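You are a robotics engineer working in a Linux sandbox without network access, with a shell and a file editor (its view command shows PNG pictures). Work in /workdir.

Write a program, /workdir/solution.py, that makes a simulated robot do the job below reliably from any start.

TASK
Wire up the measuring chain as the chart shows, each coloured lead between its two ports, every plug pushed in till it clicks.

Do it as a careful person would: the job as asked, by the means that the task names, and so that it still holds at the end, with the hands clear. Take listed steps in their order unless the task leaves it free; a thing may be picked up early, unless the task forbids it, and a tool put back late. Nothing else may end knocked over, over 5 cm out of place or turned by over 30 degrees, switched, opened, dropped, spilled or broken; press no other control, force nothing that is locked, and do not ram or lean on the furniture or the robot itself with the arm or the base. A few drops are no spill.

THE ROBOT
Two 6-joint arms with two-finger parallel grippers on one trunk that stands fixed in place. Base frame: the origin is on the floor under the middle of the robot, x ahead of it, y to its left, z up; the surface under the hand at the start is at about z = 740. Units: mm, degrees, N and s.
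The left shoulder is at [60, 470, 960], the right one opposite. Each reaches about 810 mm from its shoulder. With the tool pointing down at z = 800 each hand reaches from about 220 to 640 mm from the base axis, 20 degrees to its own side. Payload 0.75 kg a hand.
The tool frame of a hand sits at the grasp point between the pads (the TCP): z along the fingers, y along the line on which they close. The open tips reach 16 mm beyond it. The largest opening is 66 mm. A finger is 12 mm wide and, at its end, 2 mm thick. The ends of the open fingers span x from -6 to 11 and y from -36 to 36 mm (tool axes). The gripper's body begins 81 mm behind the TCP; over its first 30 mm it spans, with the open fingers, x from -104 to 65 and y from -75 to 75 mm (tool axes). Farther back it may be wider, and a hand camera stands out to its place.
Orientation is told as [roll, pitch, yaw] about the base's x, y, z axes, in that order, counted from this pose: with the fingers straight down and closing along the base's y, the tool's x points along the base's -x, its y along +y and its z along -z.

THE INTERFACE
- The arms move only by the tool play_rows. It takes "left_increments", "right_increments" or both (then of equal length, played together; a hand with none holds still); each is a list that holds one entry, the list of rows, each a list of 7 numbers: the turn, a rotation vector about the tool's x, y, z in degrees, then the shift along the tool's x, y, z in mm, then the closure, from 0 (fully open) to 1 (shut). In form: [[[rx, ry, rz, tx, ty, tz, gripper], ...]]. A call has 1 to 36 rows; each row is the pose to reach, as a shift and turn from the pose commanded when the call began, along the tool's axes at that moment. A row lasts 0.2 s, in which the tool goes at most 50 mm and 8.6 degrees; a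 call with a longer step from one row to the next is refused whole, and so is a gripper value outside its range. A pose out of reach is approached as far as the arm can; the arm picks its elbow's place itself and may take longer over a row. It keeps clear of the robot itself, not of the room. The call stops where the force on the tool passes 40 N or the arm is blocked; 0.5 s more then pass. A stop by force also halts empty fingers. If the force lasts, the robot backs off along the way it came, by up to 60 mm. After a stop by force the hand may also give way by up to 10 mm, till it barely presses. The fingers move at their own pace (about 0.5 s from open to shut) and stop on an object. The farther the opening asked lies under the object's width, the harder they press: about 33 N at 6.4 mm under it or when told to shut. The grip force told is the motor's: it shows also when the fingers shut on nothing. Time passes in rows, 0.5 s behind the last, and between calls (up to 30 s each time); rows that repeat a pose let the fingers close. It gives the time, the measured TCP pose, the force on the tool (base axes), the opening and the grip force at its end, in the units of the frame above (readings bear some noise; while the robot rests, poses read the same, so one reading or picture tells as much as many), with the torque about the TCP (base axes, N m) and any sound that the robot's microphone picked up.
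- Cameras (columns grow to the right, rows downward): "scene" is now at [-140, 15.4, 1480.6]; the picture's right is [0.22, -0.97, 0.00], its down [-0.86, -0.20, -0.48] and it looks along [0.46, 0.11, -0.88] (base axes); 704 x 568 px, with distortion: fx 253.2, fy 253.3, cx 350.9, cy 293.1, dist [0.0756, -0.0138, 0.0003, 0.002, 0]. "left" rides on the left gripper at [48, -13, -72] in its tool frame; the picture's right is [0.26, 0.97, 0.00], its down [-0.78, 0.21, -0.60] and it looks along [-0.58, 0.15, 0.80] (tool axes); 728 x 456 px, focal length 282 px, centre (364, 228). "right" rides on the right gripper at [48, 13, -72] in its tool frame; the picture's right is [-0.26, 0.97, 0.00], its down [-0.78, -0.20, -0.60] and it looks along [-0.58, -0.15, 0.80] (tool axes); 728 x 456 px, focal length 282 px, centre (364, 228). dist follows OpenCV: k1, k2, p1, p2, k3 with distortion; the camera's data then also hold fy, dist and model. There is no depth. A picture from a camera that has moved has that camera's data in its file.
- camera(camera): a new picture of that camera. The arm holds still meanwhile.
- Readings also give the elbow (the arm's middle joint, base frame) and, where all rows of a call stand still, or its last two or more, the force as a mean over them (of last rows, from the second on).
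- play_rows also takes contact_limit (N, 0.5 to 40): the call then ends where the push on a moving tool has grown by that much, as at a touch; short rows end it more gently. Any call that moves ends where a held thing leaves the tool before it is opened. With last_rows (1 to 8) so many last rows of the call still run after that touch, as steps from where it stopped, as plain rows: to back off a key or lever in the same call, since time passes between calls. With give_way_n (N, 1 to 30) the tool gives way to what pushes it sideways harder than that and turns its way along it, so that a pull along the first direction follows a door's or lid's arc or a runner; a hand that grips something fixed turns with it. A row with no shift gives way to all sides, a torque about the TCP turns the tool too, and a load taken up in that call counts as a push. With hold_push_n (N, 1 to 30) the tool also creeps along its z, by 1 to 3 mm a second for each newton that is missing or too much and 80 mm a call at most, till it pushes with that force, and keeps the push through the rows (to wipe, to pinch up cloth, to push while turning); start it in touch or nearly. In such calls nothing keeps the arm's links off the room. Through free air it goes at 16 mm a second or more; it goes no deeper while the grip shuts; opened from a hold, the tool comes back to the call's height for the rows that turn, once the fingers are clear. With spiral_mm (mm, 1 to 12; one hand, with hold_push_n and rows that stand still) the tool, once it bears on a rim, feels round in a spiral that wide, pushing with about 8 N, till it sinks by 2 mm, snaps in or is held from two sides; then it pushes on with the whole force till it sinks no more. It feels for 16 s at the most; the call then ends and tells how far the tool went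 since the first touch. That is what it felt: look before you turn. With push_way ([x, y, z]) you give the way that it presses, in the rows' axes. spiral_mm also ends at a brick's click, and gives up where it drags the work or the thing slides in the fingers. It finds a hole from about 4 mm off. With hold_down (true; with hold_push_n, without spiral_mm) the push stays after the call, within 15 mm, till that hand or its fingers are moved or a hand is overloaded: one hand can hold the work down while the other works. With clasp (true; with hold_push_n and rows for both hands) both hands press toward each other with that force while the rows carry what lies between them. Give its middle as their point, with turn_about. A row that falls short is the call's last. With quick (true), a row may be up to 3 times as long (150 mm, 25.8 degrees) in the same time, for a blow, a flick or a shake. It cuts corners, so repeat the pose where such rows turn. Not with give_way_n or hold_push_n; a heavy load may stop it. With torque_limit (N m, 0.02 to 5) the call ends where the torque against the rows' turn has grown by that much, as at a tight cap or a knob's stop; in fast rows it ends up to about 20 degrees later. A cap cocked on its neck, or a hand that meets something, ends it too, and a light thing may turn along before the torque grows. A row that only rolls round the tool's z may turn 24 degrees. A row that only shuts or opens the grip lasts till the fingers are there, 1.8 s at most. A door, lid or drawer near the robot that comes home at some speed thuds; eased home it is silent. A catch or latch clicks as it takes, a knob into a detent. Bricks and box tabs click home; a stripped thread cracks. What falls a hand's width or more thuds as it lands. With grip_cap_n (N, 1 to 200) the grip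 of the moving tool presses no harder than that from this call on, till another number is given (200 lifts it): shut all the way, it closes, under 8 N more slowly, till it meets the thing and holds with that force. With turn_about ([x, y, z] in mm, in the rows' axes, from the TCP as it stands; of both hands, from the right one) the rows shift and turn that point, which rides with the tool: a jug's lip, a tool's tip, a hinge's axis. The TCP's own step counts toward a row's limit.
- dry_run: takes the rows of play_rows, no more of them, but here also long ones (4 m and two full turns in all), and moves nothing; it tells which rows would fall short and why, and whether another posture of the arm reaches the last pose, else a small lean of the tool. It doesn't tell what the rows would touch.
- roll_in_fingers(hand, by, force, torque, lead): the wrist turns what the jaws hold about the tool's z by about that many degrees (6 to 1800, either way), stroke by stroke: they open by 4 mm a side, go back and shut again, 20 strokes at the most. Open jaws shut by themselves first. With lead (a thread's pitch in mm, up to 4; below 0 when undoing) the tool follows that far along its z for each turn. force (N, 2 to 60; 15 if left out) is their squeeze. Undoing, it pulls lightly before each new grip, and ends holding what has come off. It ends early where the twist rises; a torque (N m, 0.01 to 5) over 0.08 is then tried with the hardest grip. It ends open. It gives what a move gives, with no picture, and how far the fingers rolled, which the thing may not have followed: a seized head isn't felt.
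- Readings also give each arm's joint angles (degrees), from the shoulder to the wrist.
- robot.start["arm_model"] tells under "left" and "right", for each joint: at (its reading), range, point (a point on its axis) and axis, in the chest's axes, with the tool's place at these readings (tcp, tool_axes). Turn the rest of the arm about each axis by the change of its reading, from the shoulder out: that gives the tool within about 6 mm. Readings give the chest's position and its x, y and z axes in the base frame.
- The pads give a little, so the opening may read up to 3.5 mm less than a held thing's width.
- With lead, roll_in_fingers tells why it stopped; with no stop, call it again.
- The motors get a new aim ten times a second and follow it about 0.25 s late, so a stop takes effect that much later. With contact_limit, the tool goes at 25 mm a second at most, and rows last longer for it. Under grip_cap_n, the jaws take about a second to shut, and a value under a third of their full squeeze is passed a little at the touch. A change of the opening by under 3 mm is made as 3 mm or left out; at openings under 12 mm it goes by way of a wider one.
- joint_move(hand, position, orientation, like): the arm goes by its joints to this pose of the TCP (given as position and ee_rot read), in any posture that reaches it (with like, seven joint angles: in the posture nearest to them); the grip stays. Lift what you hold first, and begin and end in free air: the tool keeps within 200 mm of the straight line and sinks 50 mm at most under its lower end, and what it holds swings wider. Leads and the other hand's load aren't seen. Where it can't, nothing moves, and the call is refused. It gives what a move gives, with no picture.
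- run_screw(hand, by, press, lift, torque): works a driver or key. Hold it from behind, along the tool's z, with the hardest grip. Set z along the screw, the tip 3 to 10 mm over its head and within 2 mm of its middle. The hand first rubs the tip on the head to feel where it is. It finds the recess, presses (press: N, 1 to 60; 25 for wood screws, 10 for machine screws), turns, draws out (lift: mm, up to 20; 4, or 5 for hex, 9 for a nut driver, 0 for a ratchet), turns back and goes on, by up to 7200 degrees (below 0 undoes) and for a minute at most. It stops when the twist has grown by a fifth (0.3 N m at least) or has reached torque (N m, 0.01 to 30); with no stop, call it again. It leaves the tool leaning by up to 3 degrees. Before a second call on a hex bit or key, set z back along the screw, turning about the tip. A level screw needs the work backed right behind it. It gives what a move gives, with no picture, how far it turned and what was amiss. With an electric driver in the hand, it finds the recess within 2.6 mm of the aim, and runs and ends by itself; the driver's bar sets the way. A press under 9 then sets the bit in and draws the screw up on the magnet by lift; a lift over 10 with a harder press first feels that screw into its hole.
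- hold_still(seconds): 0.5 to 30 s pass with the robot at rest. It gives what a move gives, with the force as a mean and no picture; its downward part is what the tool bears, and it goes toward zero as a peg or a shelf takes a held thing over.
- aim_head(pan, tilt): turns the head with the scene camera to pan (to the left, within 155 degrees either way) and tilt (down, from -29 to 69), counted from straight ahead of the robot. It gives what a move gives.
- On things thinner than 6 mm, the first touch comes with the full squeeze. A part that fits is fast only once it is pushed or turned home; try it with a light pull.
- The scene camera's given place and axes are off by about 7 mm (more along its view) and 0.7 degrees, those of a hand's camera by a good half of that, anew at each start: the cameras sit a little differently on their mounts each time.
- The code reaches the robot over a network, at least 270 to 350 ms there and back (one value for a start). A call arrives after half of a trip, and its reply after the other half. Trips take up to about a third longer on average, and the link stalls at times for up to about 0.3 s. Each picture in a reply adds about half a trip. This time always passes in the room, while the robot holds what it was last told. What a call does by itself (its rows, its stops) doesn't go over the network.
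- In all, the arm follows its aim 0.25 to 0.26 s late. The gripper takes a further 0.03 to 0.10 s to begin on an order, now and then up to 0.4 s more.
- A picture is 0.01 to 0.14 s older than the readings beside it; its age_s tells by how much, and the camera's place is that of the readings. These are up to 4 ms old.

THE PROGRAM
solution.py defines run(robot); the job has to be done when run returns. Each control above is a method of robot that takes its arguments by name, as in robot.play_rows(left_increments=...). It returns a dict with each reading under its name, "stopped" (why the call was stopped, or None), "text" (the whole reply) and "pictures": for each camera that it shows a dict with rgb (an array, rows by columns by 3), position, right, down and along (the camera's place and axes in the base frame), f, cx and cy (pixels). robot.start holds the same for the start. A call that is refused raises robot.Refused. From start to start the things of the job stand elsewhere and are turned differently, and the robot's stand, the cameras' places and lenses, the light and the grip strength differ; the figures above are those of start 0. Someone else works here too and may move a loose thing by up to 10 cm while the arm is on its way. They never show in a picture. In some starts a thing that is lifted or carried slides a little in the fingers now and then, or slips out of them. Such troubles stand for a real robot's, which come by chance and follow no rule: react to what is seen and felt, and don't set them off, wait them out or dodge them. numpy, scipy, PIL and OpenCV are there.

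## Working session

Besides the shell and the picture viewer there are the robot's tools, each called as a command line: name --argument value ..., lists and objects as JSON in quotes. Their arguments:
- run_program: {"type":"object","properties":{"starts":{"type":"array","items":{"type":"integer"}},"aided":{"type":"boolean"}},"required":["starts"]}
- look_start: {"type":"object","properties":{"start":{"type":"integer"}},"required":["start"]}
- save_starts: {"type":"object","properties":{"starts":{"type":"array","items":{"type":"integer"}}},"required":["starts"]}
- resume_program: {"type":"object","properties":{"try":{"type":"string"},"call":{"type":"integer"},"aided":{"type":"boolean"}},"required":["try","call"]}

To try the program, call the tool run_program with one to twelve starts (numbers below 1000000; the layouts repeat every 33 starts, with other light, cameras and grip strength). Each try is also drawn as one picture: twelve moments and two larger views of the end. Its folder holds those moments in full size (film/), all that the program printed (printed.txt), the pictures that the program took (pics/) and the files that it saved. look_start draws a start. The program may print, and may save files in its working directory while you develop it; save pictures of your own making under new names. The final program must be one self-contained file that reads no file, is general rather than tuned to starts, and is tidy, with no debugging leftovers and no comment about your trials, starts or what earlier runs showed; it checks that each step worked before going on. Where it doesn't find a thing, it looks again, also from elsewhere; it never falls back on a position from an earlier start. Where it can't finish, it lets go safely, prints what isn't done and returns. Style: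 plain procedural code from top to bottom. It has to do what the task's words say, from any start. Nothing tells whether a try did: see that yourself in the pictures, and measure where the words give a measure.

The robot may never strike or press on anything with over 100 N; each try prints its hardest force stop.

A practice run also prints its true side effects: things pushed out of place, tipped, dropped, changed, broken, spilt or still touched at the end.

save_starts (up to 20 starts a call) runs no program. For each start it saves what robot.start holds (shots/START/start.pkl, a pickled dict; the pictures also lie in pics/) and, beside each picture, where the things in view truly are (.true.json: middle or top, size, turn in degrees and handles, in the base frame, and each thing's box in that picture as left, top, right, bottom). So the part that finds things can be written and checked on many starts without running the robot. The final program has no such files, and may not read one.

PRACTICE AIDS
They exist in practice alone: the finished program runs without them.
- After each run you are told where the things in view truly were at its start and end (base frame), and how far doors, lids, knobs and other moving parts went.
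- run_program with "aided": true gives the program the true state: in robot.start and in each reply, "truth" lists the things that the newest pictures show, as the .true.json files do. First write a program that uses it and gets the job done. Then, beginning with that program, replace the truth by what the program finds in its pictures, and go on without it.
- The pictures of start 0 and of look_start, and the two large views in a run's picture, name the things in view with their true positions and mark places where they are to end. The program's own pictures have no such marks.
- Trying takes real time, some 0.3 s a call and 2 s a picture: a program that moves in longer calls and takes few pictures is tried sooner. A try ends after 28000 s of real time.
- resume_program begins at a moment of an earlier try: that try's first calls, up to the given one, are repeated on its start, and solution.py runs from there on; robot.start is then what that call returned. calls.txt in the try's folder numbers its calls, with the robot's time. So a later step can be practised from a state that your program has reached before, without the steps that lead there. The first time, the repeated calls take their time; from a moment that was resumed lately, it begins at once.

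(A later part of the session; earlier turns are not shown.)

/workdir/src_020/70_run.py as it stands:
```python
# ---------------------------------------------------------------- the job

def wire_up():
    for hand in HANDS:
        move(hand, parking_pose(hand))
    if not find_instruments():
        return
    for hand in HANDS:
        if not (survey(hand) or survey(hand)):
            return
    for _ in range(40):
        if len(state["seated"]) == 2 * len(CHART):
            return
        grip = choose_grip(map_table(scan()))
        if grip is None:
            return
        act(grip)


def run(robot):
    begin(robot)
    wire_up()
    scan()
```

```bash
cd /workdir && cat src/50_plan.py
```

```text
# ---------------------------------------------------------------- choosing what to do
# A grip tells the hand, its target (a plug or a place on a cord), and how the tool is turned from the target's heading.

STIFFNESS = np.array([77.0, 288.0, 284.0, 50.0, 110.0, 30.0])
HARDEST_PUSH, MOST_WIND_UP = 28.0, 6.9
LOOK_GAP, SEATED_GAP = 28.0, SLEEVE_END - PIN_END
PLUGGING_LEANS = (32, 26, 38, 20, 14, 8)


def grip_point(lean, roll, opening, radius):
    """Where, in tool axes, the middle of a lying thing is when the lower fingertip is just above the table."""
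    axes = tool_axes(0, lean)
    tip = FINGER[:4] @ axes.T
    depth = (radius - 1.3 - (opening / 2 + 1) * abs(np.sin(np.radians(roll)))) / np.cos(np.radians(roll))
    return axes.T @ [tip[:, 0].mean() - 0.5, 0, tip[:, 2].min() + depth]


def tool_pose(place, point, yaw, lean, roll):
    """The pose that brings a point of the tool to a place."""
    return np.array([*(place - tool_axes(yaw, lean, roll) @ point), yaw, lean, roll])


def grip_pose(grip, target):
    return tool_pose(target[:3], grip["point"], target[3] + grip["turned"], grip["lean"], grip["roll"])


def plugging_pose(place, held, roll, gap):
    """The pose in which a held plug points straight at the port at this place, its pin that far from the face."""
    point, way = held
    axes = tool_axes(state["row"][2], np.degrees(np.arctan2(way[2], -way[0])), roll)
    inward = turn(2, state["row"][2])[:, 0]
    axes = from_rotvec(np.degrees(np.cross(axes @ way, inward))) @ axes
    yaw, roll, pitch = Rotation.from_matrix(axes @ tool_axes(0, 0)).as_euler("ZXY", degrees=True)
    return tool_pose(place - gap * inward, point + PIN_END * way, yaw, -pitch, roll)


def ideal_hold(point, lean):
    return point, tool_axes(0, lean)[0]


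def wind_up(hand, joints, point):
    """How far the aims of the soft joints have to lead for each newton that a point of the tool pushes into the row."""
    def depth(q):
        place, axes = corrected(hand, q)
        return to_row(place + axes @ point)[0]
    levers = np.array([depth(joints + 0.01 * axis) - depth(joints) for axis in np.eye(6)]) / np.radians(0.01) / 1000
    return np.degrees(levers / STIFFNESS)


def plugging_ways(port):
    """For each hand and lean that can push a plug into a port: the cost and the roll."""
    ways = {}
    for hand in HANDS:
        for lean in PLUGGING_LEANS:
            held = ideal_hold(grip_point(lean, 0, 0, BODY_RADIUS), lean)
            for roll in (0, 12, -12, 24, -24):
                poses = [plugging_pose(from_row(PORTS[port]), held, roll, gap) for gap in (LOOK_GAP + 10, SEATED_GAP)]
                joints = pose_joints(hand, poses[1])
                pushed = joints + HARDEST_PUSH * wind_up(hand, joints, held[0])
                spare = min(np.min(joints - JOINT_LOW), np.min(JOINT_HIGH - joints))
                if spare > 4 and abs(joints[3]) < 100 and np.all((pushed > JOINT_LOW) & (pushed < JOINT_HIGH)) and is_clear(hand, poses, 26, 6):
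                    cost = 0.04 * abs(lean - 32) + 0.03 * abs(roll) + 0.06 * max(22 - spare, 0) + abs(joints[3]) / 200
                    ways[hand, lean] = min(ways.get((hand, lean), (np.inf, 0)), (cost, roll))
    return ways


def finger_room(table, colour, target, turned, radius):
    """The opening for a grip on a target, and a cost for what lies in the fingers' way."""
    along, aside = np.meshgrid(np.arange(-7.0, 8, 2), np.arange(-22.0, 22.5))
    points = target[:3] + np.dstack([along, aside, 0 * along]) @ turn(2, target[3] + turned).T
    off_axis = np.abs(np.cross(points - target[:3], heading(target))[..., 2])
    others = np.max([on_map(table, table["shares"][other], points) for other in CHART if other != colour], axis=0)
    beside = (on_map(table, table["taken"], points) > 0.6) & (off_axis > radius + 3.5) & (not is_raised(target, radius))
    blocked = np.sum((others > 0.6) | beside, axis=1) >= 2
    slant = np.radians(turned)
    width = radius / abs(np.cos(slant)) + 7 * abs(np.tan(slant))
    room = np.min(np.abs(aside[blocked, 0]), initial=23) - width
    return 2 * (width + np.clip(room - 4.5, 2.6, 5.6)), np.interp(room, (0, 3, 7, 10.5), (9, 3, 0.6, 0))


def make_grips(table, colour, target, radius, turns, leans, rolls):
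    """All grips of these kinds within reach, with their costs."""
    grips = []
    for turned in turns:
        widest, cost = finger_room(table, colour, target, turned, radius)
        for hand, lean, roll in ((hand, lean, roll) for hand in HANDS for lean in leans for roll in rolls):
            opening = widest if roll == 0 else min(widest, 2 * radius + 7 + 8 * abs(np.sin(np.radians(turned))))
            room = min(target[2] - TABLE_Z - 3, BODY_RADIUS) if is_raised(target, radius) else radius
            grip = {"hand": hand, "colour": colour, "target": target, "radius": radius, "turned": turned, "lean": lean, "roll": roll,
                    "opening": opening, "point": grip_point(lean, roll, opening, max(room, radius))}
            failed = sum(1.0 + 1.5 * (hand == old["hand"] and abs(lean - old["lean"]) < 10) for old in state["failures"]
                         if old["colour"] == colour and np.linalg.norm(old["target"][:2] - target[:2]) < 15)
            grip["cost"] = cost + failed + 0.11 * abs(roll) + 2 * abs(np.sin(np.radians(turned)))
            if reachable(hand, grip_pose(grip, target), 5):
                grips.append(grip)
    return grips


def can_take(grip, target, margin):
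    pose = grip_pose(grip, target)
    return is_clear(grip["hand"], [pose, raised(pose, 45)], grip["opening"], margin)


def carry_route(hand, start, ends):
    """Poses that take a held plug from the table to the ends, over whatever is in the way, or None."""
    swing = (ends[0][3] - start[3] + 180) % 360 - 180
    for swing in [swing] + [swing - 360 * np.sign(swing)] * int(abs(swing) > 120):
        turned = [end + [0, 0, 0, start[3] + swing - ends[0][3], 0, 0] for end in ends]
        for lift in (62, 45, 95, 130):
            route = [raised(start, lift), raised(turned[0], max(start[2] + lift - turned[0][2], 0))] + turned
            if is_clear(hand, route[:2], 14, 8) and is_clear(hand, route[1:], 14, 3) and reachable(hand, raised(start, lift / 2)):
                return route
    return None


def looking_poses(hand, port, held, roll):
    """The way to where the camera sees the port between the fingers."""
    aside = plugging_pose(from_row(PORTS[port] - [0, 8 * SIDE[hand], 0]), held, roll, LOOK_GAP)
    return [raised(plugging_pose(from_row(PORTS[port]), held, roll, LOOK_GAP + 18), 18), aside]


def plan_plugging(table, colour, plug, port, ways):
    """The best grip that takes a plug straight to its port, or None."""
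    grips = [grip for grip in make_grips(table, colour, plug, BODY_RADIUS, [0], PLUGGING_LEANS, (0, 7, -7, 13, -13)) if (grip["hand"], grip["lean"]) in ways]
    for grip in grips:
        cost, grip["plugging roll"] = ways[grip["hand"], grip["lean"]]
        grip.update(cost=grip["cost"] + cost, port=port)
    for grip in sorted(grips, key=lambda grip: grip["cost"]):
        ends = looking_poses(grip["hand"], port, ideal_hold(grip["point"], grip["lean"]), grip["plugging roll"])
        if can_take(grip, plug, 5) and carry_route(grip["hand"], grip_pose(grip, plug), ends):
            return grip
    return None


def resting_places(table, origin, port, hanging):
    """Places [x, y, z, yaw, 0] on the table for the end of a lead, their headings and their costs.

    An end that hangs over the table's edge is drawn up towards the instruments; any other goes where it is handy for the next grip."""
    x, y, yaw = np.array([[x, y, yaw] for x in range(-200, -70, 20) for y in range(-425, 426, 25) for yaw in range(-120, 121, 20)], float).T
    places = np.column_stack([from_row(np.column_stack([x, y, 0 * x + BODY_RADIUS])), yaw + state["row"][2], 0 * x])
    ways = np.stack([np.cos(np.radians(places[:, 3])), np.sin(np.radians(places[:, 3]))], axis=1)
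    space = on_map(table, table["space"], places[:, None, :2] + ways[:, None] * np.array([-35.0, -15, 0, 15, 28])[:, None]).min(axis=1)
    crowding = np.interp(space, (0, 15, 40), (5, 2, 0))
    if hanging:
        start = to_row(origin[:3])[1]
        side = np.sign(PORTS[port, 1] - start)
        return places, ways, crowding / 2 - (x + 80) / 15 + np.maximum(180 - side * (y - start), 0) / 25 + np.abs(yaw - 60 * side) / 60
    distance = np.linalg.norm(places[:, :2] - origin[:2], axis=1)
    overhang = np.maximum(TABLE_EDGE + 20 - x + 100 * ways[:, 0], 0)
    return places, ways, (crowding + distance / 250 + 9 * (distance < 30) + np.abs(y - PORTS[port, 1]) / 400 + np.abs(yaw) / 300 + overhang / 10
                          + np.abs((places[:, 3] - origin[3] + 180) % 360 - 180) / 250 + np.maximum(290 - places[:, 0], 0) / 20)


def cord_needed(anchor, points, ways):
    """The length of cord that it takes from a plug in its port to these points, arriving along these ways."""
    plug = seated_plug(anchor)
    chords = points - (plug[:3] + CONE_END * heading(plug))[:2]
    bends = np.arccos(np.clip([unit(chords) @ -heading(plug)[:2], np.sum(unit(chords) * ways, axis=1)], -1, 1))
    return np.linalg.norm(chords, axis=1) + 35 * np.sum(bends - np.sin(bends), axis=0)


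def easy_to_plug(plug, ways):
    """Whether a hand could take a plug from there to its port, even if it comes to lie a little askew."""
    for (hand, lean), (cost, _) in ways.items():
        point = grip_point(lean, 0, 0, BODY_RADIUS)
        poses = [tool_pose(plug[:3], point, plug[3] + askew, lean, 0) for askew in (0, 25, -25)]
        if cost < min(ways.values())[0] + 0.6 and all(reachable(hand, pose, 8) for pose in poses):
            if all(clearance(hand, pose_joints(hand, pose), 26) > 12 for pose in poses):
                return True
    return False


def shifting_grips(table, colour, plug, cord):
    """Grips on a plug and on the cord that leads away from it, best first; trail is the length from the grip to the plug."""
    grips = []
    if plug is not None:
        grips = make_grips(table, colour, plug, BODY_RADIUS, (0, 180, 25, -25, 155, -155), (0, 15, -15, 30, -30), (0, 8, -8, 15, -15))
    for number in range(2, min(len(cord), 45), 3):
        for grip in make_grips(table, colour, reverse(cord[number]), CORD_RADIUS, (0, 180, 40, -40, 140, -140), (0, 20, -20, 40, -40), [0]):
            grips.append(dict(grip, cost=grip["cost"] + 2 + number / 12, trail=CORD_STEP * (number + 1) - CONE_END))
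    for grip in grips:
        twist = abs(pose_joints(grip["hand"], grip_pose(grip, grip["target"]))[3])
        grip["cost"] += 2 + 0.01 * abs(grip["lean"] - 15) + 0.3 * (abs(grip["turned"]) > 90) + max(twist - 70, 0) / 40
    return sorted(grips, key=lambda grip: grip["cost"])


def plan_shift(table, colour, plug, cord, port, plugging):
    """The best way to lay or drag a plug to where it can be taken better, or None."""
    origin = reverse(cord[0]) if plug is None else plug
    hanging = plug is None and to_row(origin[:3])[0] < TABLE_EDGE + 25
    length = CORD_STEP * len(cord) if plug is None else max(CORD_STEP * len(cord) - 45, np.ptp(PORTS[LEAD_PORTS[colour], 1]) + 120)
    places, ways, costs = resting_places(table, origin, port, hanging)
    travels = places[:, :2] - origin[:2]
    onward = np.sum(unit(travels) * ways, axis=1)
    easy, best, tried = {}, None, 0
    for grip in shifting_grips(table, colour, plug, cord):
        if tried == 30 or (best is not None and grip["cost"] + 0.3 > best["cost"]):
            break
        if not can_take(grip, grip["target"], 5):
            continue
        tried += 1
        hand, trail = grip["hand"], grip.get("trail", 0)
        spots = np.column_stack([places[:, :2] - trail * ways * (not hanging), 0 * costs + TABLE_Z + grip["radius"] + 1.5])
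        against = (1 + onward) * (trail - 45) / 8 if trail > 45 else (1 - onward) * np.linalg.norm(travels, axis=1) / 70
        cost = costs + against * (not hanging) + 20 * np.any(np.abs(to_row(spots)[:, :2] + [145, 0]) > [95, 450], axis=1)
        for anchor in set(LEAD_PORTS[colour]) & state["seated"]:
            cost = cost + np.interp(cord_needed(anchor, spots[:, :2], ways) + trail - length, (-110, 0, 40), (0, 2.5, 20))
        order = np.argsort(cost)[:min(900, np.sum(cost < 12))]
        routes = 0
        for number, strict in [(number, True) for number in order if not hanging] + [(number, False) for number in order if trail]:
            total = grip["cost"] + 0.3 * cost[number] + 2 * (not strict and not hanging)
            if routes == 6 or (best is not None and total > best["cost"]):
                continue
            yaw = places[number, 3] + (grip["turned"] if trail > 45 else 180 * (abs(grip["turned"]) > 90))
            end = tool_pose(spots[number], grip_point(grip["lean"], 0, grip["opening"], grip["radius"]), yaw, grip["lean"], 0)
            if not reachable(hand, end, 6):
                continue
            if strict and number not in easy:
                easy[number] = easy_to_plug(places[number], plugging)
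            if (not strict or easy[number]) and clearance(hand, pose_joints(hand, end), 26) > 10:
                routes += 1
                if carry_route(hand, grip_pose(grip, grip["target"]), [end]):
                    best = dict(grip, cost=total, port=port, end=end, place=places[number])
    return best


def lost_end(table, colour):
    """The cord from that end of a lead whose plug cannot be made out."""
    known = [seated_plug(port) for port in LEAD_PORTS[colour] if port in state["seated"]] + [plug for _, plug in table["plugs"][colour]]
    cord = cord_of(table, colour, known[0]) if known else []
    if len(cord) < 8:
        thick = cv2.blur(table["shares"][colour], (5, 5)) * (np.arange(MAP_SIZE[0]) < MAP_SIZE[0] - 80)
        seed = np.array([*np.unravel_index(cv2.GaussianBlur(thick, (0, 0), 3).argmax(), thick.shape)[::-1] + table["corner"], TABLE_Z + CORD_RADIUS, 0, 0])
        cord = max((trace_cord(table, colour, seed + [0, 0, 0, yaw, 0]) for yaw in range(0, 360, 45)), key=len)
    if cord and to_row(cord[-1][:3])[0] > TABLE_EDGE + 25:
        cord = cord[:-4]
    return [reverse(point) for point in cord[::-1]]


def pairings(table, colour):
    """Which loose plug may go to which port, as (cost, plug, port).

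    The cord stays free of loops if the right plug goes right, and on the table if the plug that has farther to go is the first."""
    ports = open_ports(colour)
    plugs = [plug for _, plug in table["plugs"][colour]][:len(ports)]
    if not plugs:
        return [(3.0, None, ports[-1])]
    if len(ports) == 1:
        return [(0.0, plugs[0], ports[0])]
    if colour in state["meant"]:
        place, port = state["meant"][colour]
        plugs.sort(key=lambda plug: np.linalg.norm(plug[:2] - place[:2]))
        if len(plugs) == 2 or np.linalg.norm(plugs[0][:2] - place[:2]) < 90:
            return [(0.0, plugs[0], port), (12.0, (plugs + [None])[1], sum(ports) - port)]
    costs = (12.0, 0.0) if to_row(plugs[0][:3])[1] > PORTS[ports, 1].mean() else (0.0, 12.0)
    if len(plugs) == 1:
        cord = [reverse(plugs[0])] + cord_of(table, colour, plugs[0])
        plugs.insert(int(cord[-1][3] - cord[0][3] > 60), None)
    else:
        plugs.sort(key=lambda plug, way=heading(plugs[0]) + heading(plugs[1]): np.cross(plug[:3], way)[2])
    return [(cost + 2 * any(plug is None for plug in plugs), plug, port) for cost, plug, port in zip(costs, plugs, ports)]


def inside_loop(colour, plug):
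    """About how far a plug lies inside the loop that a plugged-in lead makes over the table."""
    left, right = PORTS[LEAD_PORTS[colour], 1]
    x, y, _ = to_row(plug[:3])
    return 120 * (1 - np.hypot(max(-x - 40, 0) / 150, (2 * y - left - right) / (left - right)))


def hindrance(table, first, second):
    """What it costs the second lead if the first one's loop is there before it: a plug under that cord, or the two linked as in a chain."""
    depths = np.array([inside_loop(first, plug) for _, plug in table["plugs"][second]])
    inside = np.clip(0.5 + depths / 70, 0, 1)
    linked = inside.max(initial=0) * (1 - inside.min(initial=1))
    spans = PORTS[[LEAD_PORTS[first], LEAD_PORTS[second]], 1]
    gap = max(spans[:, 1].max() - spans[:, 0].min(), 0)
    return linked * (3 + gap / 8) + 1.5 * np.sum(np.maximum(1 - np.abs(depths) / 40, 0))


def opening_costs(table):
    """For each loose lead, the hindrances of the best order that begins with it."""
    loose = [colour for colour in CHART if len(open_ports(colour)) == 2]
    costs = {pair: hindrance(table, *pair) for pair in permutations(loose, 2)}
    orders = {order: sum(costs[pair] for pair in combinations(order, 2)) for order in permutations(loose)}
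    return {colour: min(cost for order, cost in orders.items() if order[0] == colour) - min(orders.values()) for colour in loose}


def plan_pressing(port):
    """A grip on a plug that is in its port but may not be home, or None."""
    colour = next(colour for colour in CHART if port in LEAD_PORTS[colour])
    ways = sorted(plugging_ways(port).items(), key=lambda way: way[1][0])
    grips = [{"hand": hand, "colour": colour, "target": seated_plug(port) - [2, 0, 1, 0, 0], "radius": BODY_RADIUS, "turned": 0, "lean": lean, "roll": roll,
              "opening": 34.0, "point": grip_point(lean, 0, 0, BODY_RADIUS), "port": port, "plugging roll": roll} for (hand, lean), (_, roll) in ways]
    grips = [grip for grip in grips if can_take(grip, grip["target"], 2)]
    return grips[state["presses"].count(port) % len(grips)] if grips else None


def choose_grip(table):
    """The next thing to do: a lead that is begun is finished first, and the others go in the order that keeps them out of each other's way."""
    tasks, opening = [], opening_costs(table)
    for colour in CHART:
        if open_ports(colour):
            begun = len(open_ports(colour)) == 1 or colour in state["meant"]
            base = (-12 if begun else 1.5 * opening[colour]) + 0.5 * sum(old["colour"] == colour for old in state["failures"])
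            tasks += [(base + cost, colour, plug, port) for cost, plug, port in pairings(table, colour)]
    best, least = None, np.inf
    for cost, colour, plug, port in sorted(tasks, key=lambda task: task[0]):
        if cost >= least:
            break
        ways = plugging_ways(port)
        grip = plan_plugging(table, colour, plug, port, ways) if plug is not None else None
        if ways and (grip is None or grip["cost"] > 2.5) and cost + 2 < least:
            cord = lost_end(table, colour) if plug is None else cord_of(table, colour, plug)
            shift = plan_shift(table, colour, plug, cord, port, ways) if plug is not None or cord else None
            if shift is not None and (grip is None or shift["cost"] < grip["cost"]):
                grip = shift
        if grip is not None and cost + grip["cost"] < least:
            best, least = grip, cost + grip["cost"]
    return best
```

```bash
cd /workdir && cat src/60_handle.py src/70_run.py
```

```text
# ---------------------------------------------------------------- taking, laying and plugging

def width(hand):
    return state["reply"][hand + "_width"]


def find_cord_again(view, colour, target):
    """A place on a cord in a view from close above it, or None if it is gone."""
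    top = top_view(view, target[:2] - 60, (121, 121), target[2] - TABLE_Z)
    along, aside = np.meshgrid(np.arange(-6.0, 7, 2), np.arange(-11.0, 12))
    points = target[:3] + np.dstack([along, aside, 0 * along]) @ turn(2, target[3]).T
    profile = sample(colour_share(top, colour), points[..., :2] - top["corner"]).mean(axis=1)
    profile = np.convolve(profile, [1, 2, 3, 3, 3, 2, 1], "same") / 15
    best = np.argmax(profile - 0.015 * np.abs(aside[:, 0]))
    return np.array([*points[best, 3], *target[3:]]) if profile[best] > 0.5 else None


def find_plug_again(view, colour, target):
    """A plug in a view from close above it, or None if it is gone."""
    guesses, found = [target], []
    for height in [BODY_RADIUS] + [target[2] - TABLE_Z] * int(is_raised(target, BODY_RADIUS)):
        top = top_view(view, target[:2] - 60, (121, 121), height)
        guesses += [plug for _, plug in spot_plugs(top, colour_share(top, colour)) if np.linalg.norm(plug[:2] - target[:2]) < 20]
    for guess in guesses:
        plug, fit = fit_plug(view, colour, guess, lying(guess))
        askew = (plug[3] - target[3] + 180) % 360 - 180
        if fit > 0.65 and np.linalg.norm(plug[:2] - target[:2]) < 10 and abs(askew) < 25:
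            found.append(np.array([*plug[:3], target[3] + askew, plug[4]]))
    return max(found, key=lambda plug: closeness(view, colour, plug) - abs(plug[4]) / 250, default=None)


def close_on(hand, start, end, goal, point, tolerance):
    """Come in straight from start by way of end to the goal and shut the fingers there; tells whether the hand got there."""
    lag = run_in(hand, start, end, point, tolerance)
    if lag is None or play_joints(hand, np.linspace(pose_joints(hand, end), pose_joints(hand, goal), 5)[1:] + lag):
        return False
    state["goal"][hand] = goal
    return not set_grip(hand, 0)


def hold_of(hand, plug):
    """Place and heading in tool axes of a plug that the fingers have centred."""
    place, axes = true_pose(hand)
    return axes.T @ (plug[:3] - place) * [1, 0, 1], unit(axes.T @ heading(plug) * [1, 0, 1])


def take(grip):
    """Grip a plug or a cord on the table; returns how it is held, or None."""
    hand = grip["hand"]
    pose = grip_pose(grip, grip["target"])
    height = next(h for h in (120, 90, 65, 45) if h == 45 or is_clear(hand, [raised(pose, h)], FULL_OPENING / 2, 8))
    travel(hand, raised(pose, height), closure=1 - grip["opening"] / FULL_OPENING, rest=0)
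    if move(hand, raised(pose, 42), step=20, rest=3):
        return None
    target = grip["target"]
    if grip["port"] not in state["doubtful"]:
        target = (find_plug_again if grip["radius"] == BODY_RADIUS else find_cord_again)(look(hand), grip["colour"], target)
    grip["unseen"] = target is None
    if target is None:
        return None
    if "end" not in grip and abs(target[4]) > 14 and can_take(dict(grip, lean=grip["lean"] + target[4]), target, 1):
        grip["lean"] += target[4]
    if not can_take(grip, target, 1):
        return None
    pose = grip_pose(grip, target)
    if not close_on(hand, raised(pose, 40), raised(pose, 17), pose, grip["point"], min(grip["opening"] / 2 - grip["radius"] - 1.2, 2.2)):
        return None
    grip["empty"] = width(hand) < 0.5
    least = 11.3 if grip["radius"] == BODY_RADIUS else 0.5
    return hold_of(hand, target) if least <= width(hand) < 2 * grip["radius"] + 1.5 else None


def let_go(hand, opening, back=0.0):
    """Open the fingers and lift the hand clear."""
    set_grip(hand, opening)
    pose = state["goal"][hand] = present_pose(hand)
    away = pose - [*from_row([back, 0, 0]) - from_row([0, 0, 0]), 0, 0, 0]
    routes = [[raised(away, height / 2), raised(away, height)] for height in (120, 90, 60)]
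    move(hand, *next((route for route in routes if is_clear(hand, route, opening, 3)), routes[-1]), step=20, rest=0)


def carry(hand, ends):
    """Take what the hand holds to the ends; tells whether it is still held there."""
    route = carry_route(hand, state["goal"][hand], ends)
    if route is None:
        return False
    if move(hand, *route, step=22, rest=3):
        state["tugged"] |= state["seated"]
        return False
    return width(hand) >= 0.5


def lay_down(hand, held):
    """Put a plug that cannot be plugged in from this grip back on the table in front of the row."""
    pose = present_pose(hand)
    ends = [tool_pose(from_row([x, to_row(pose[:3])[1], BODY_RADIUS + 6]), held[0], pose[3], pose[4], 0) for x in (-130, -105, -80)]
    for end in ends:
        if is_clear(hand, [pose, raised(end, 45), end], 26, 3):
            move(hand, raised(end, 45), end, step=15)
            return


def pin_depth(hand, held):
    place, axes = true_pose(hand)
    return to_row(place + axes @ (held[0] + PIN_END * held[1]))[0]


def relax(hand):
    play_joints(hand, np.linspace(aimed_joints(hand), read_joints(hand), 5)[1:], rest=1)
    state["goal"][hand] = present_pose(hand)


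def push_home(hand, place, held, roll, lag):
    """Twist the plug to and fro while pushing it in, harder by stages, and once more after its click; tells whether it clicked."""
    clicks, pin = state["clicks"], held[0] + PIN_END * held[1]
    free = [twist for twist in range(-7, 8) if is_clear(hand, [plugging_pose(place, held, roll + twist, SEATED_GAP)], 14, 1.5)] + [0]
    twists = np.clip(7 * np.sin(np.linspace(0, 2 * np.pi, 11)), min(free), max(free))
    push, before, sideways = 0.0, 4.0, np.zeros(3)
    for stage, force in enumerate((8, 13, 17, 20, 23, HARDEST_PUSH, HARDEST_PUSH)):
        last = state["clicks"] > clicks
        path = np.array([pose_joints(hand, plugging_pose(place + sideways, held, roll + twist, -6.0)) for twist in twists])
        leads = np.array([wind_up(hand, joints, pin) for joints in path[1:]])
        push = min(push + 2 if last else force, MOST_WIND_UP / np.abs(leads).max())
        friction = 0.35 * np.sign(np.diff(path, axis=0)) * (LAG_RISING - LAG_FALLING)
        forces = np.interp(range(10), (-1, 2), (before, push))
        before = 0.0 if play_joints(hand, path[1:] + lag + friction + forces[:, None] * leads, rest=1) else push
        tool, axes = true_pose(hand)
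        sideways -= 0.4 * (tool + axes @ pin - place) * [0, 1, 1]
        on_rim = stage == 1 and pin_depth(hand, held) < 3.5 and state["clicks"] == clicks
        if last or on_rim or pin_depth(hand, held) > 17 or width(hand) < 10:
            break
    relax(hand)
    return state["clicks"] > clicks


def is_caught(hand, held):
    """Whether the socket holds the plug against a light pull."""
    joints = read_joints(hand)
    lead = wind_up(hand, joints, held[0] + PIN_END * held[1])
    depth = pin_depth(hand, held)
    play_joints(hand, [joints - force * lead for force in (3, 6, 7)], rest=2)
    relax(hand)
    return width(hand) < 10 or pin_depth(hand, held) > max(depth - 3, 2.5)


def plug_in(grip, held):
    """Take a held plug to its port and push it home. Returns "seated", "doubtful" (in, but no click) or "failed"."""
    hand, port, roll = grip["hand"], grip["port"], grip["plugging roll"]
    if not carry(hand, looking_poses(hand, port, held, roll)):
        return "failed"
    for _ in range(3):
        view = look(hand)
        seen = refit_hold(view, held) if width(hand) > 10 else None
        if seen is None:
            break
        held = seen
        rings = [ring for ring in find_rings(view, PORTS[port], 17, 17, 3.0) if np.linalg.norm(ring - PORTS[port]) < 5]
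        place = from_row((rings + [PORTS[port]])[0])
        poses = [plugging_pose(place, held, roll, gap) for gap in (LOOK_GAP, 4.5, -3.0, SEATED_GAP)]
        if not is_clear(hand, poses, 14, 2):
            break
        lag = run_in(hand, poses[0], poses[1], held[0] + PIN_END * held[1], 1.2)
        if lag is not None and abs(width(hand) - view["opening"]) < 2:
            start, near, touching = (pose_joints(hand, pose) for pose in poses[:3])
            lead = wind_up(hand, touching, held[0] + PIN_END * held[1])
            play_joints(hand, [*np.linspace(near, touching, 4)[1:] + lag, touching + lag + 4 * lead], rest=0)
            if push_home(hand, place, held, roll, lag + np.sign(near - start) * (LAG_FALLING - LAG_RISING) / 2):
                return "seated"
            if is_caught(hand, held):
                return "doubtful"
        move(hand, plugging_pose(from_row(PORTS[port]), held, roll, LOOK_GAP), looking_poses(hand, port, held, roll)[1], step=10, rest=3)
    if width(hand) > 10:
        lay_down(hand, held)
    return "failed"


def press_again(port):
    """Take hold of a plug that may not be home in its port, and push it in."""
    grip = plan_pressing(port)
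    state["presses"].append(port)
    if grip is None:
        return
    hand = grip["hand"]
    held = take(grip)
    if held is not None:
        held = refit_hold(look(hand), held) or held
        if push_home(hand, from_row(PORTS[port]), held, grip["roll"], (LAG_RISING + LAG_FALLING) / 2):
            state["clicked"].add(port)
        if port in state["clicked"]:
            state["seated"].add(port)
            state["doubtful"].discard(port)
    elif grip.get("empty"):
        state["presses"] = [other for other in state["presses"] if other != port]
        state["clicked"].discard(port)
        state["doubtful"].discard(port)
    let_go(hand, grip["opening"], 30)


def act(grip):
    """Carry out a grip to its end and note the outcome."""
    hand, colour, port = grip["hand"], grip["colour"], grip["port"]
    held = take(grip)
    outcome = "failed"
    if held is not None and "end" in grip:
        if carry(hand, [raised(grip["end"], 12), grip["end"]]):
            outcome, state["meant"][colour] = "shifted", (grip["place"], port)
    elif held is not None:
        outcome = plug_in(grip, held)
    if held is not None and grip["radius"] == CORD_RADIUS:
        state["tugged"] |= set(LEAD_PORTS[colour]) & state["seated"]
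    if outcome == "failed":
        state["failures"].append(grip)
    elif outcome == "seated":
        state["seated"].add(port)
        state["clicked"].add(port)
    elif outcome == "doubtful":
        state["doubtful"].add(port)
    let_go(hand, max(grip["opening"], 2 * grip["radius"] + 10), 30 * (outcome in ("seated", "doubtful")))
    return outcome


# ---------------------------------------------------------------- the job

MOST_ROUNDS, MOST_PRESSES = 60, 4


def check_ports(views):
    """Doubt each plug that is no longer seen in its port and, once all are in, each one whose cord may have been tugged."""
    suspects = {port for colour, ports in LEAD_PORTS.items() for port in set(ports) & state["seated"] if seen_in_port(views, colour, port) < 0.5}
    if not any(open_ports(colour) for colour in CHART):
        suspects |= state["tugged"]
        state["tugged"] = set()
    suspects = {port for port in suspects if state["presses"].count(port) < MOST_PRESSES}
    state["seated"] -= suspects
    state["doubtful"] |= suspects


def settle_doubts():
    """Press each doubtful plug again; one that never clicks is left where it is."""
    for port in sorted(state["doubtful"]):
        while port in state["doubtful"] and state["presses"].count(port) < MOST_PRESSES:
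            press_again(port)
            for hand in HANDS:
                travel(hand, parking_pose(hand))
        if port in state["doubtful"]:
            state["doubtful"].discard(port)
            state["seated"].add(port)


def get_bearings():
    """Find the instruments and learn how each arm stands to them; tells whether that worked."""
    for hand in HANDS:
        move(hand, parking_pose(hand))
    if not find_instruments():
        print("The instruments were not found.")
        return False
    for hand in HANDS:
        if not (survey(hand) or survey(hand)):
            print(f"The {hand} hand's camera could not make out the ports.")
            return False
    return True


def wire_up():
    """Look at the table, do the best next thing, and go on until every plug is home or nothing more can be done."""
    idle = 0
    for _ in range(MOST_ROUNDS):
        views = scan((0, 30, -25, 55)[idle])
        check_ports(views)
        if state["doubtful"]:
            settle_doubts()
            continue
        if not any(open_ports(colour) for colour in CHART):
            return
        grip = choose_grip(map_table(views))
        idle = idle + 1 if grip is None else 0
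        if idle > 3:
            return
        if grip is not None:
            act(grip)


def run(robot):
    begin(robot)
    try:
        if get_bearings():
            wire_up()
    except robot.Refused as refusal:
        print("The robot refused a move:", refusal)
    for hand in HANDS:
        with suppress(robot.Refused):
            set_grip(hand, FULL_OPENING)
            move(hand, parking_pose(hand), route=joint_path)
    missing = [(colour, port) for colour, ports in LEAD_PORTS.items() for port in ports if port not in state["clicked"]]
    for colour, port in missing:
        print(f"Not done: the {colour} lead is not clicked into the {list(BOXES)[port // 2]}'s {('input', 'output')[port % 2]}.")
    if not missing:
        print("All ten plugs have clicked home.")
```

```bash
cd /workdir && cp -r src src_028 && awk 'length>130{print FILENAME":"FNR": "length}' src/*.py | wc -l; awk 'length>130{print FILENAME":"FNR": "$0}' src/*.py
```

```text
52
src/10_base.py:20: FINGER = np.array([[x, y, z] for z, xs, ys in ((16, (-1.7, 8.5), (0, 2.2)), (-39.5, (-24, 18.5), (2, 18)), (-53.5, (-31, 25), (3, 24)),
src/10_base.py:37: LEAD_PORTS = {colour: sorted([2 * list(BOXES).index(source) + 1, 2 * list(BOXES).index(sink)]) for colour, (source, sink) in CHART.items()}
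src/15_room.py:6:     return np.concatenate([np.linspace(corners[i], corners[j], int(np.linalg.norm(corners[i] - corners[j]) / spacing) + 2) for i, j in edges])
src/15_room.py:31:         gaps = [-local[..., 0], np.abs(local[..., 1] - (2.5 - index) * BOX_PITCH) - BOX_WIDTH / 2, local[..., 2] - np.array(list(BOXES.values()))[index]]
src/15_room.py:50:     return min(room_distance(np.concatenate([palm, fingers])).min(), palm[:, 2].min() - TABLE_Z - 20, room_distance(forearm).min() - 45, guard)
src/20_motion.py:32:         rows = [[*map(float, to_rotvec(axes.T @ a)), *map(float, axes.T @ (p - place)), float(state["closure"][hand])] for p, a in part]
src/20_motion.py:40:                     call("joint_move", hand=hand, position=reply[hand + "_position"], orientation=reply[hand + "_ee_rot"], like=reply[hand + "_joint angles"])
src/20_motion.py:86:         lag = np.where(joints - follower > 0.06, np.maximum(lag, LAG_RISING), np.where(joints - follower < -0.06, np.minimum(lag, LAG_FALLING), lag))
src/20_motion.py:134:     ways = [[pose]] + [[row_pose(-170, y * SIDE[hand] - state["row"][1], 230, yaw, 10), pose] for y in (200, 350) for yaw in (0, pose[3])]
src/30_row.py:15:     outside = np.array([[-x, y, 0] for y in across for x in (5, 12, 20, 40)] + [[0, y, z] for y in (-76, -66, 66, 76) for z in (5, 20, 40)])
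src/30_row.py:44:         parts.append(cv2.filter2D(field.real.astype(np.float32), -1, kernel.real) + cv2.filter2D(field.imag.astype(np.float32), -1, kernel.imag))
src/30_row.py:73:         state["sightings"].append({"camera": view["camera"], "joints": view["joints"], "f": view["f"], "dist": None, "centre": view["centre"],
src/30_row.py:80:     rings = np.array(find_rings(view, np.array([0, to_row(camera_pose(view)[0])[1], PORT_HEIGHT]), 260, 80, 2.0)[:12]).reshape(-1, 3)
src/30_row.py:111:         return np.concatenate([np.zeros((0, 2))] + [project(s, from_row(PORTS[s["ports"]], x[:3]), camera_pose(s, errors[s["camera"]])) - s["pixels"]
src/30_row.py:115:         return np.concatenate([(misses(x) * weights).ravel(), (x[:3] - state["rough row"]) / [12, 12, 2], x[3:] / np.tile(ERROR_SPREAD, 2)])
src/40_plugs.py:78:     """A view laid flat over the table at 1 mm a pixel: balanced colours, where they are valid and how far they were from the camera."""
src/40_plugs.py:115:                            + 0.2 * cv2.matchTemplate(seen[i:i + 81, j:j + 81], sleeve, cv2.TM_CCORR) for shape, sleeve in PLUG_TEMPLATES.values()])
src/40_plugs.py:117:         found.append((float(scores.max()), np.array([*(top["corner"] + [j + m - 10, i + k - 10]), TABLE_Z + top["height"], list(PLUG_TEMPLATES)[number], 0])))
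src/40_plugs.py:137:         rows += [(s, radius, angle, 1, 0) for s, radius in ((-BODY_HALF, BODY_RADIUS), (SLEEVE_END, SLEEVE_RADIUS)) for angle in np.linspace(-54, 54, 7)]
src/40_plugs.py:193:             plug = least_squares(lambda x: np.concatenate([misses(x) * weights / 0.7, prior(x)]), plug, method="lm", max_nfev=20).x
src/40_plugs.py:240: HOLD_SEARCH = [(1.5, [(8, 0.5), (0, 1), (6, 0.5), (30, 3), (0, 1)]), (0.9, [(0.6, 0.2), (0.6, 0.3), (0.6, 0.2), (3, 1), (1.5, 0.75)]),
src/45_table.py:33:             denied = sum(old.get("unseen", False) and np.linalg.norm(old["target"][:2] - plug[:2]) < 8 for old in state["failures"])
src/45_table.py:73:     plugs = {colour: [(score, plug) for score, plug in distinct(triangulated(found[colour])) if score > 1.25][:2] for colour in CHART}
src/45_table.py:76:         ends = [tuple(np.round(plug[:2] + s * heading(plug)[:2] - corner).astype(int).tolist()) for s in (BODY_HALF, SLEEVE_END - 4)]
src/45_table.py:101:         view[colour] = np.dstack([cv2.GaussianBlur(colour_share({"image": balanced(view), "valid": valid > 0}, colour), (0, 0), 1.2), valid])
src/45_table.py:117:         points = paths[:, -1, None, :3] + CORD_STEP * np.dstack([np.cos(yaw) * np.cos(pitch), np.sin(yaw) * np.cos(pitch), np.sin(pitch)])
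src/45_table.py:120:         shown = sum(sample(lead_picture(view, colour), project(view, points, pose)) * (300 / np.linalg.norm(points - pose[0], axis=2, keepdims=True)) ** 2
src/50_plan.py:61:                 if spare > 4 and abs(joints[3]) < 100 and np.all((pushed > JOINT_LOW) & (pushed < JOINT_HIGH)) and is_clear(hand, poses, 26, 6):
src/50_plan.py:89:             grip = {"hand": hand, "colour": colour, "target": target, "radius": radius, "turned": turned, "lean": lean, "roll": roll,
src/50_plan.py:124:     grips = [grip for grip in make_grips(table, colour, plug, BODY_RADIUS, [0], PLUGGING_LEANS, (0, 7, -7, 13, -13)) if (grip["hand"], grip["lean"]) in ways]
src/50_plan.py:138:     An end that hangs over the table's edge is drawn up towards the instruments; any other goes where it is handy for the next grip."""
src/50_plan.py:139:     x, y, yaw = np.array([[x, y, yaw] for x in range(-200, -70, 20) for y in range(-425, 426, 25) for yaw in range(-120, 121, 20)], float).T
src/50_plan.py:142:     space = on_map(table, table["space"], places[:, None, :2] + ways[:, None] * np.array([-35.0, -15, 0, 15, 28])[:, None]).min(axis=1)
src/50_plan.py:147:         return places, ways, crowding / 2 - (x + 80) / 15 + np.maximum(180 - side * (y - start), 0) / 25 + np.abs(yaw - 60 * side) / 60
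src/50_plan.py:150:     return places, ways, (crowding + distance / 250 + 9 * (distance < 30) + np.abs(y - PORTS[port, 1]) / 400 + np.abs(yaw) / 300 + overhang / 10
src/50_plan.py:177:         grips = make_grips(table, colour, plug, BODY_RADIUS, (0, 180, 25, -25, 155, -155), (0, 15, -15, 30, -30), (0, 8, -8, 15, -15))
src/50_plan.py:179:         for grip in make_grips(table, colour, reverse(cord[number]), CORD_RADIUS, (0, 180, 40, -40, 140, -140), (0, 20, -20, 40, -40), [0]):
src/50_plan.py:191:     length = CORD_STEP * len(cord) if plug is None else max(CORD_STEP * len(cord) - 45, np.ptp(PORTS[LEAD_PORTS[colour], 1]) + 120)
src/50_plan.py:210:         for number, strict in [(number, True) for number in order if not hanging] + [(number, False) for number in order if trail]:
src/50_plan.py:229:     known = [seated_plug(port) for port in LEAD_PORTS[colour] if port in state["seated"]] + [plug for _, plug in table["plugs"][colour]]
src/50_plan.py:233:         seed = np.array([*np.unravel_index(cv2.GaussianBlur(thick, (0, 0), 3).argmax(), thick.shape)[::-1] + table["corner"], TABLE_Z + CORD_RADIUS, 0, 0])
src/50_plan.py:243:     The cord stays free of loops if the right plug goes right, and on the table if the plug that has farther to go is the first."""
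src/50_plan.py:272:     """What it costs the second lead if the first one's loop is there before it: a plug under that cord, or the two linked as in a chain."""
src/50_plan.py:293:     grips = [{"hand": hand, "colour": colour, "target": seated_plug(port) - [2, 0, 1, 0, 0], "radius": BODY_RADIUS, "turned": 0, "lean": lean, "roll": roll,
src/50_plan.py:294:               "opening": 34.0, "point": grip_point(lean, 0, 0, BODY_RADIUS), "port": port, "plugging roll": roll} for (hand, lean), (_, roll) in ways]
src/50_plan.py:300:     """The next thing to do: a lead that is begun is finished first, and the others go in the order that keeps them out of each other's way."""
src/60_handle.py:66:     if not close_on(hand, raised(pose, 40), raised(pose, 17), pose, grip["point"], min(grip["opening"] / 2 - grip["radius"] - 1.2, 2.2)):
src/60_handle.py:96:     ends = [tool_pose(from_row([x, to_row(pose[:3])[1], BODY_RADIUS + 6]), held[0], pose[3], pose[4], 0) for x in (-130, -105, -80)]
src/60_handle.py:114:     """Twist the plug to and fro while pushing it in, harder by stages, and once more after its click; tells whether it clicked."""
src/60_handle.py:116:     free = [twist for twist in range(-7, 8) if is_clear(hand, [plugging_pose(place, held, roll + twist, SEATED_GAP)], 14, 1.5)] + [0]
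src/60_handle.py:171:         move(hand, plugging_pose(from_row(PORTS[port]), held, roll, LOOK_GAP), looking_poses(hand, port, held, roll)[1], step=10, rest=3)
src/70_run.py:8:     suspects = {port for colour, ports in LEAD_PORTS.items() for port in set(ports) & state["seated"] if seen_in_port(views, colour, port) < 0.5}
```

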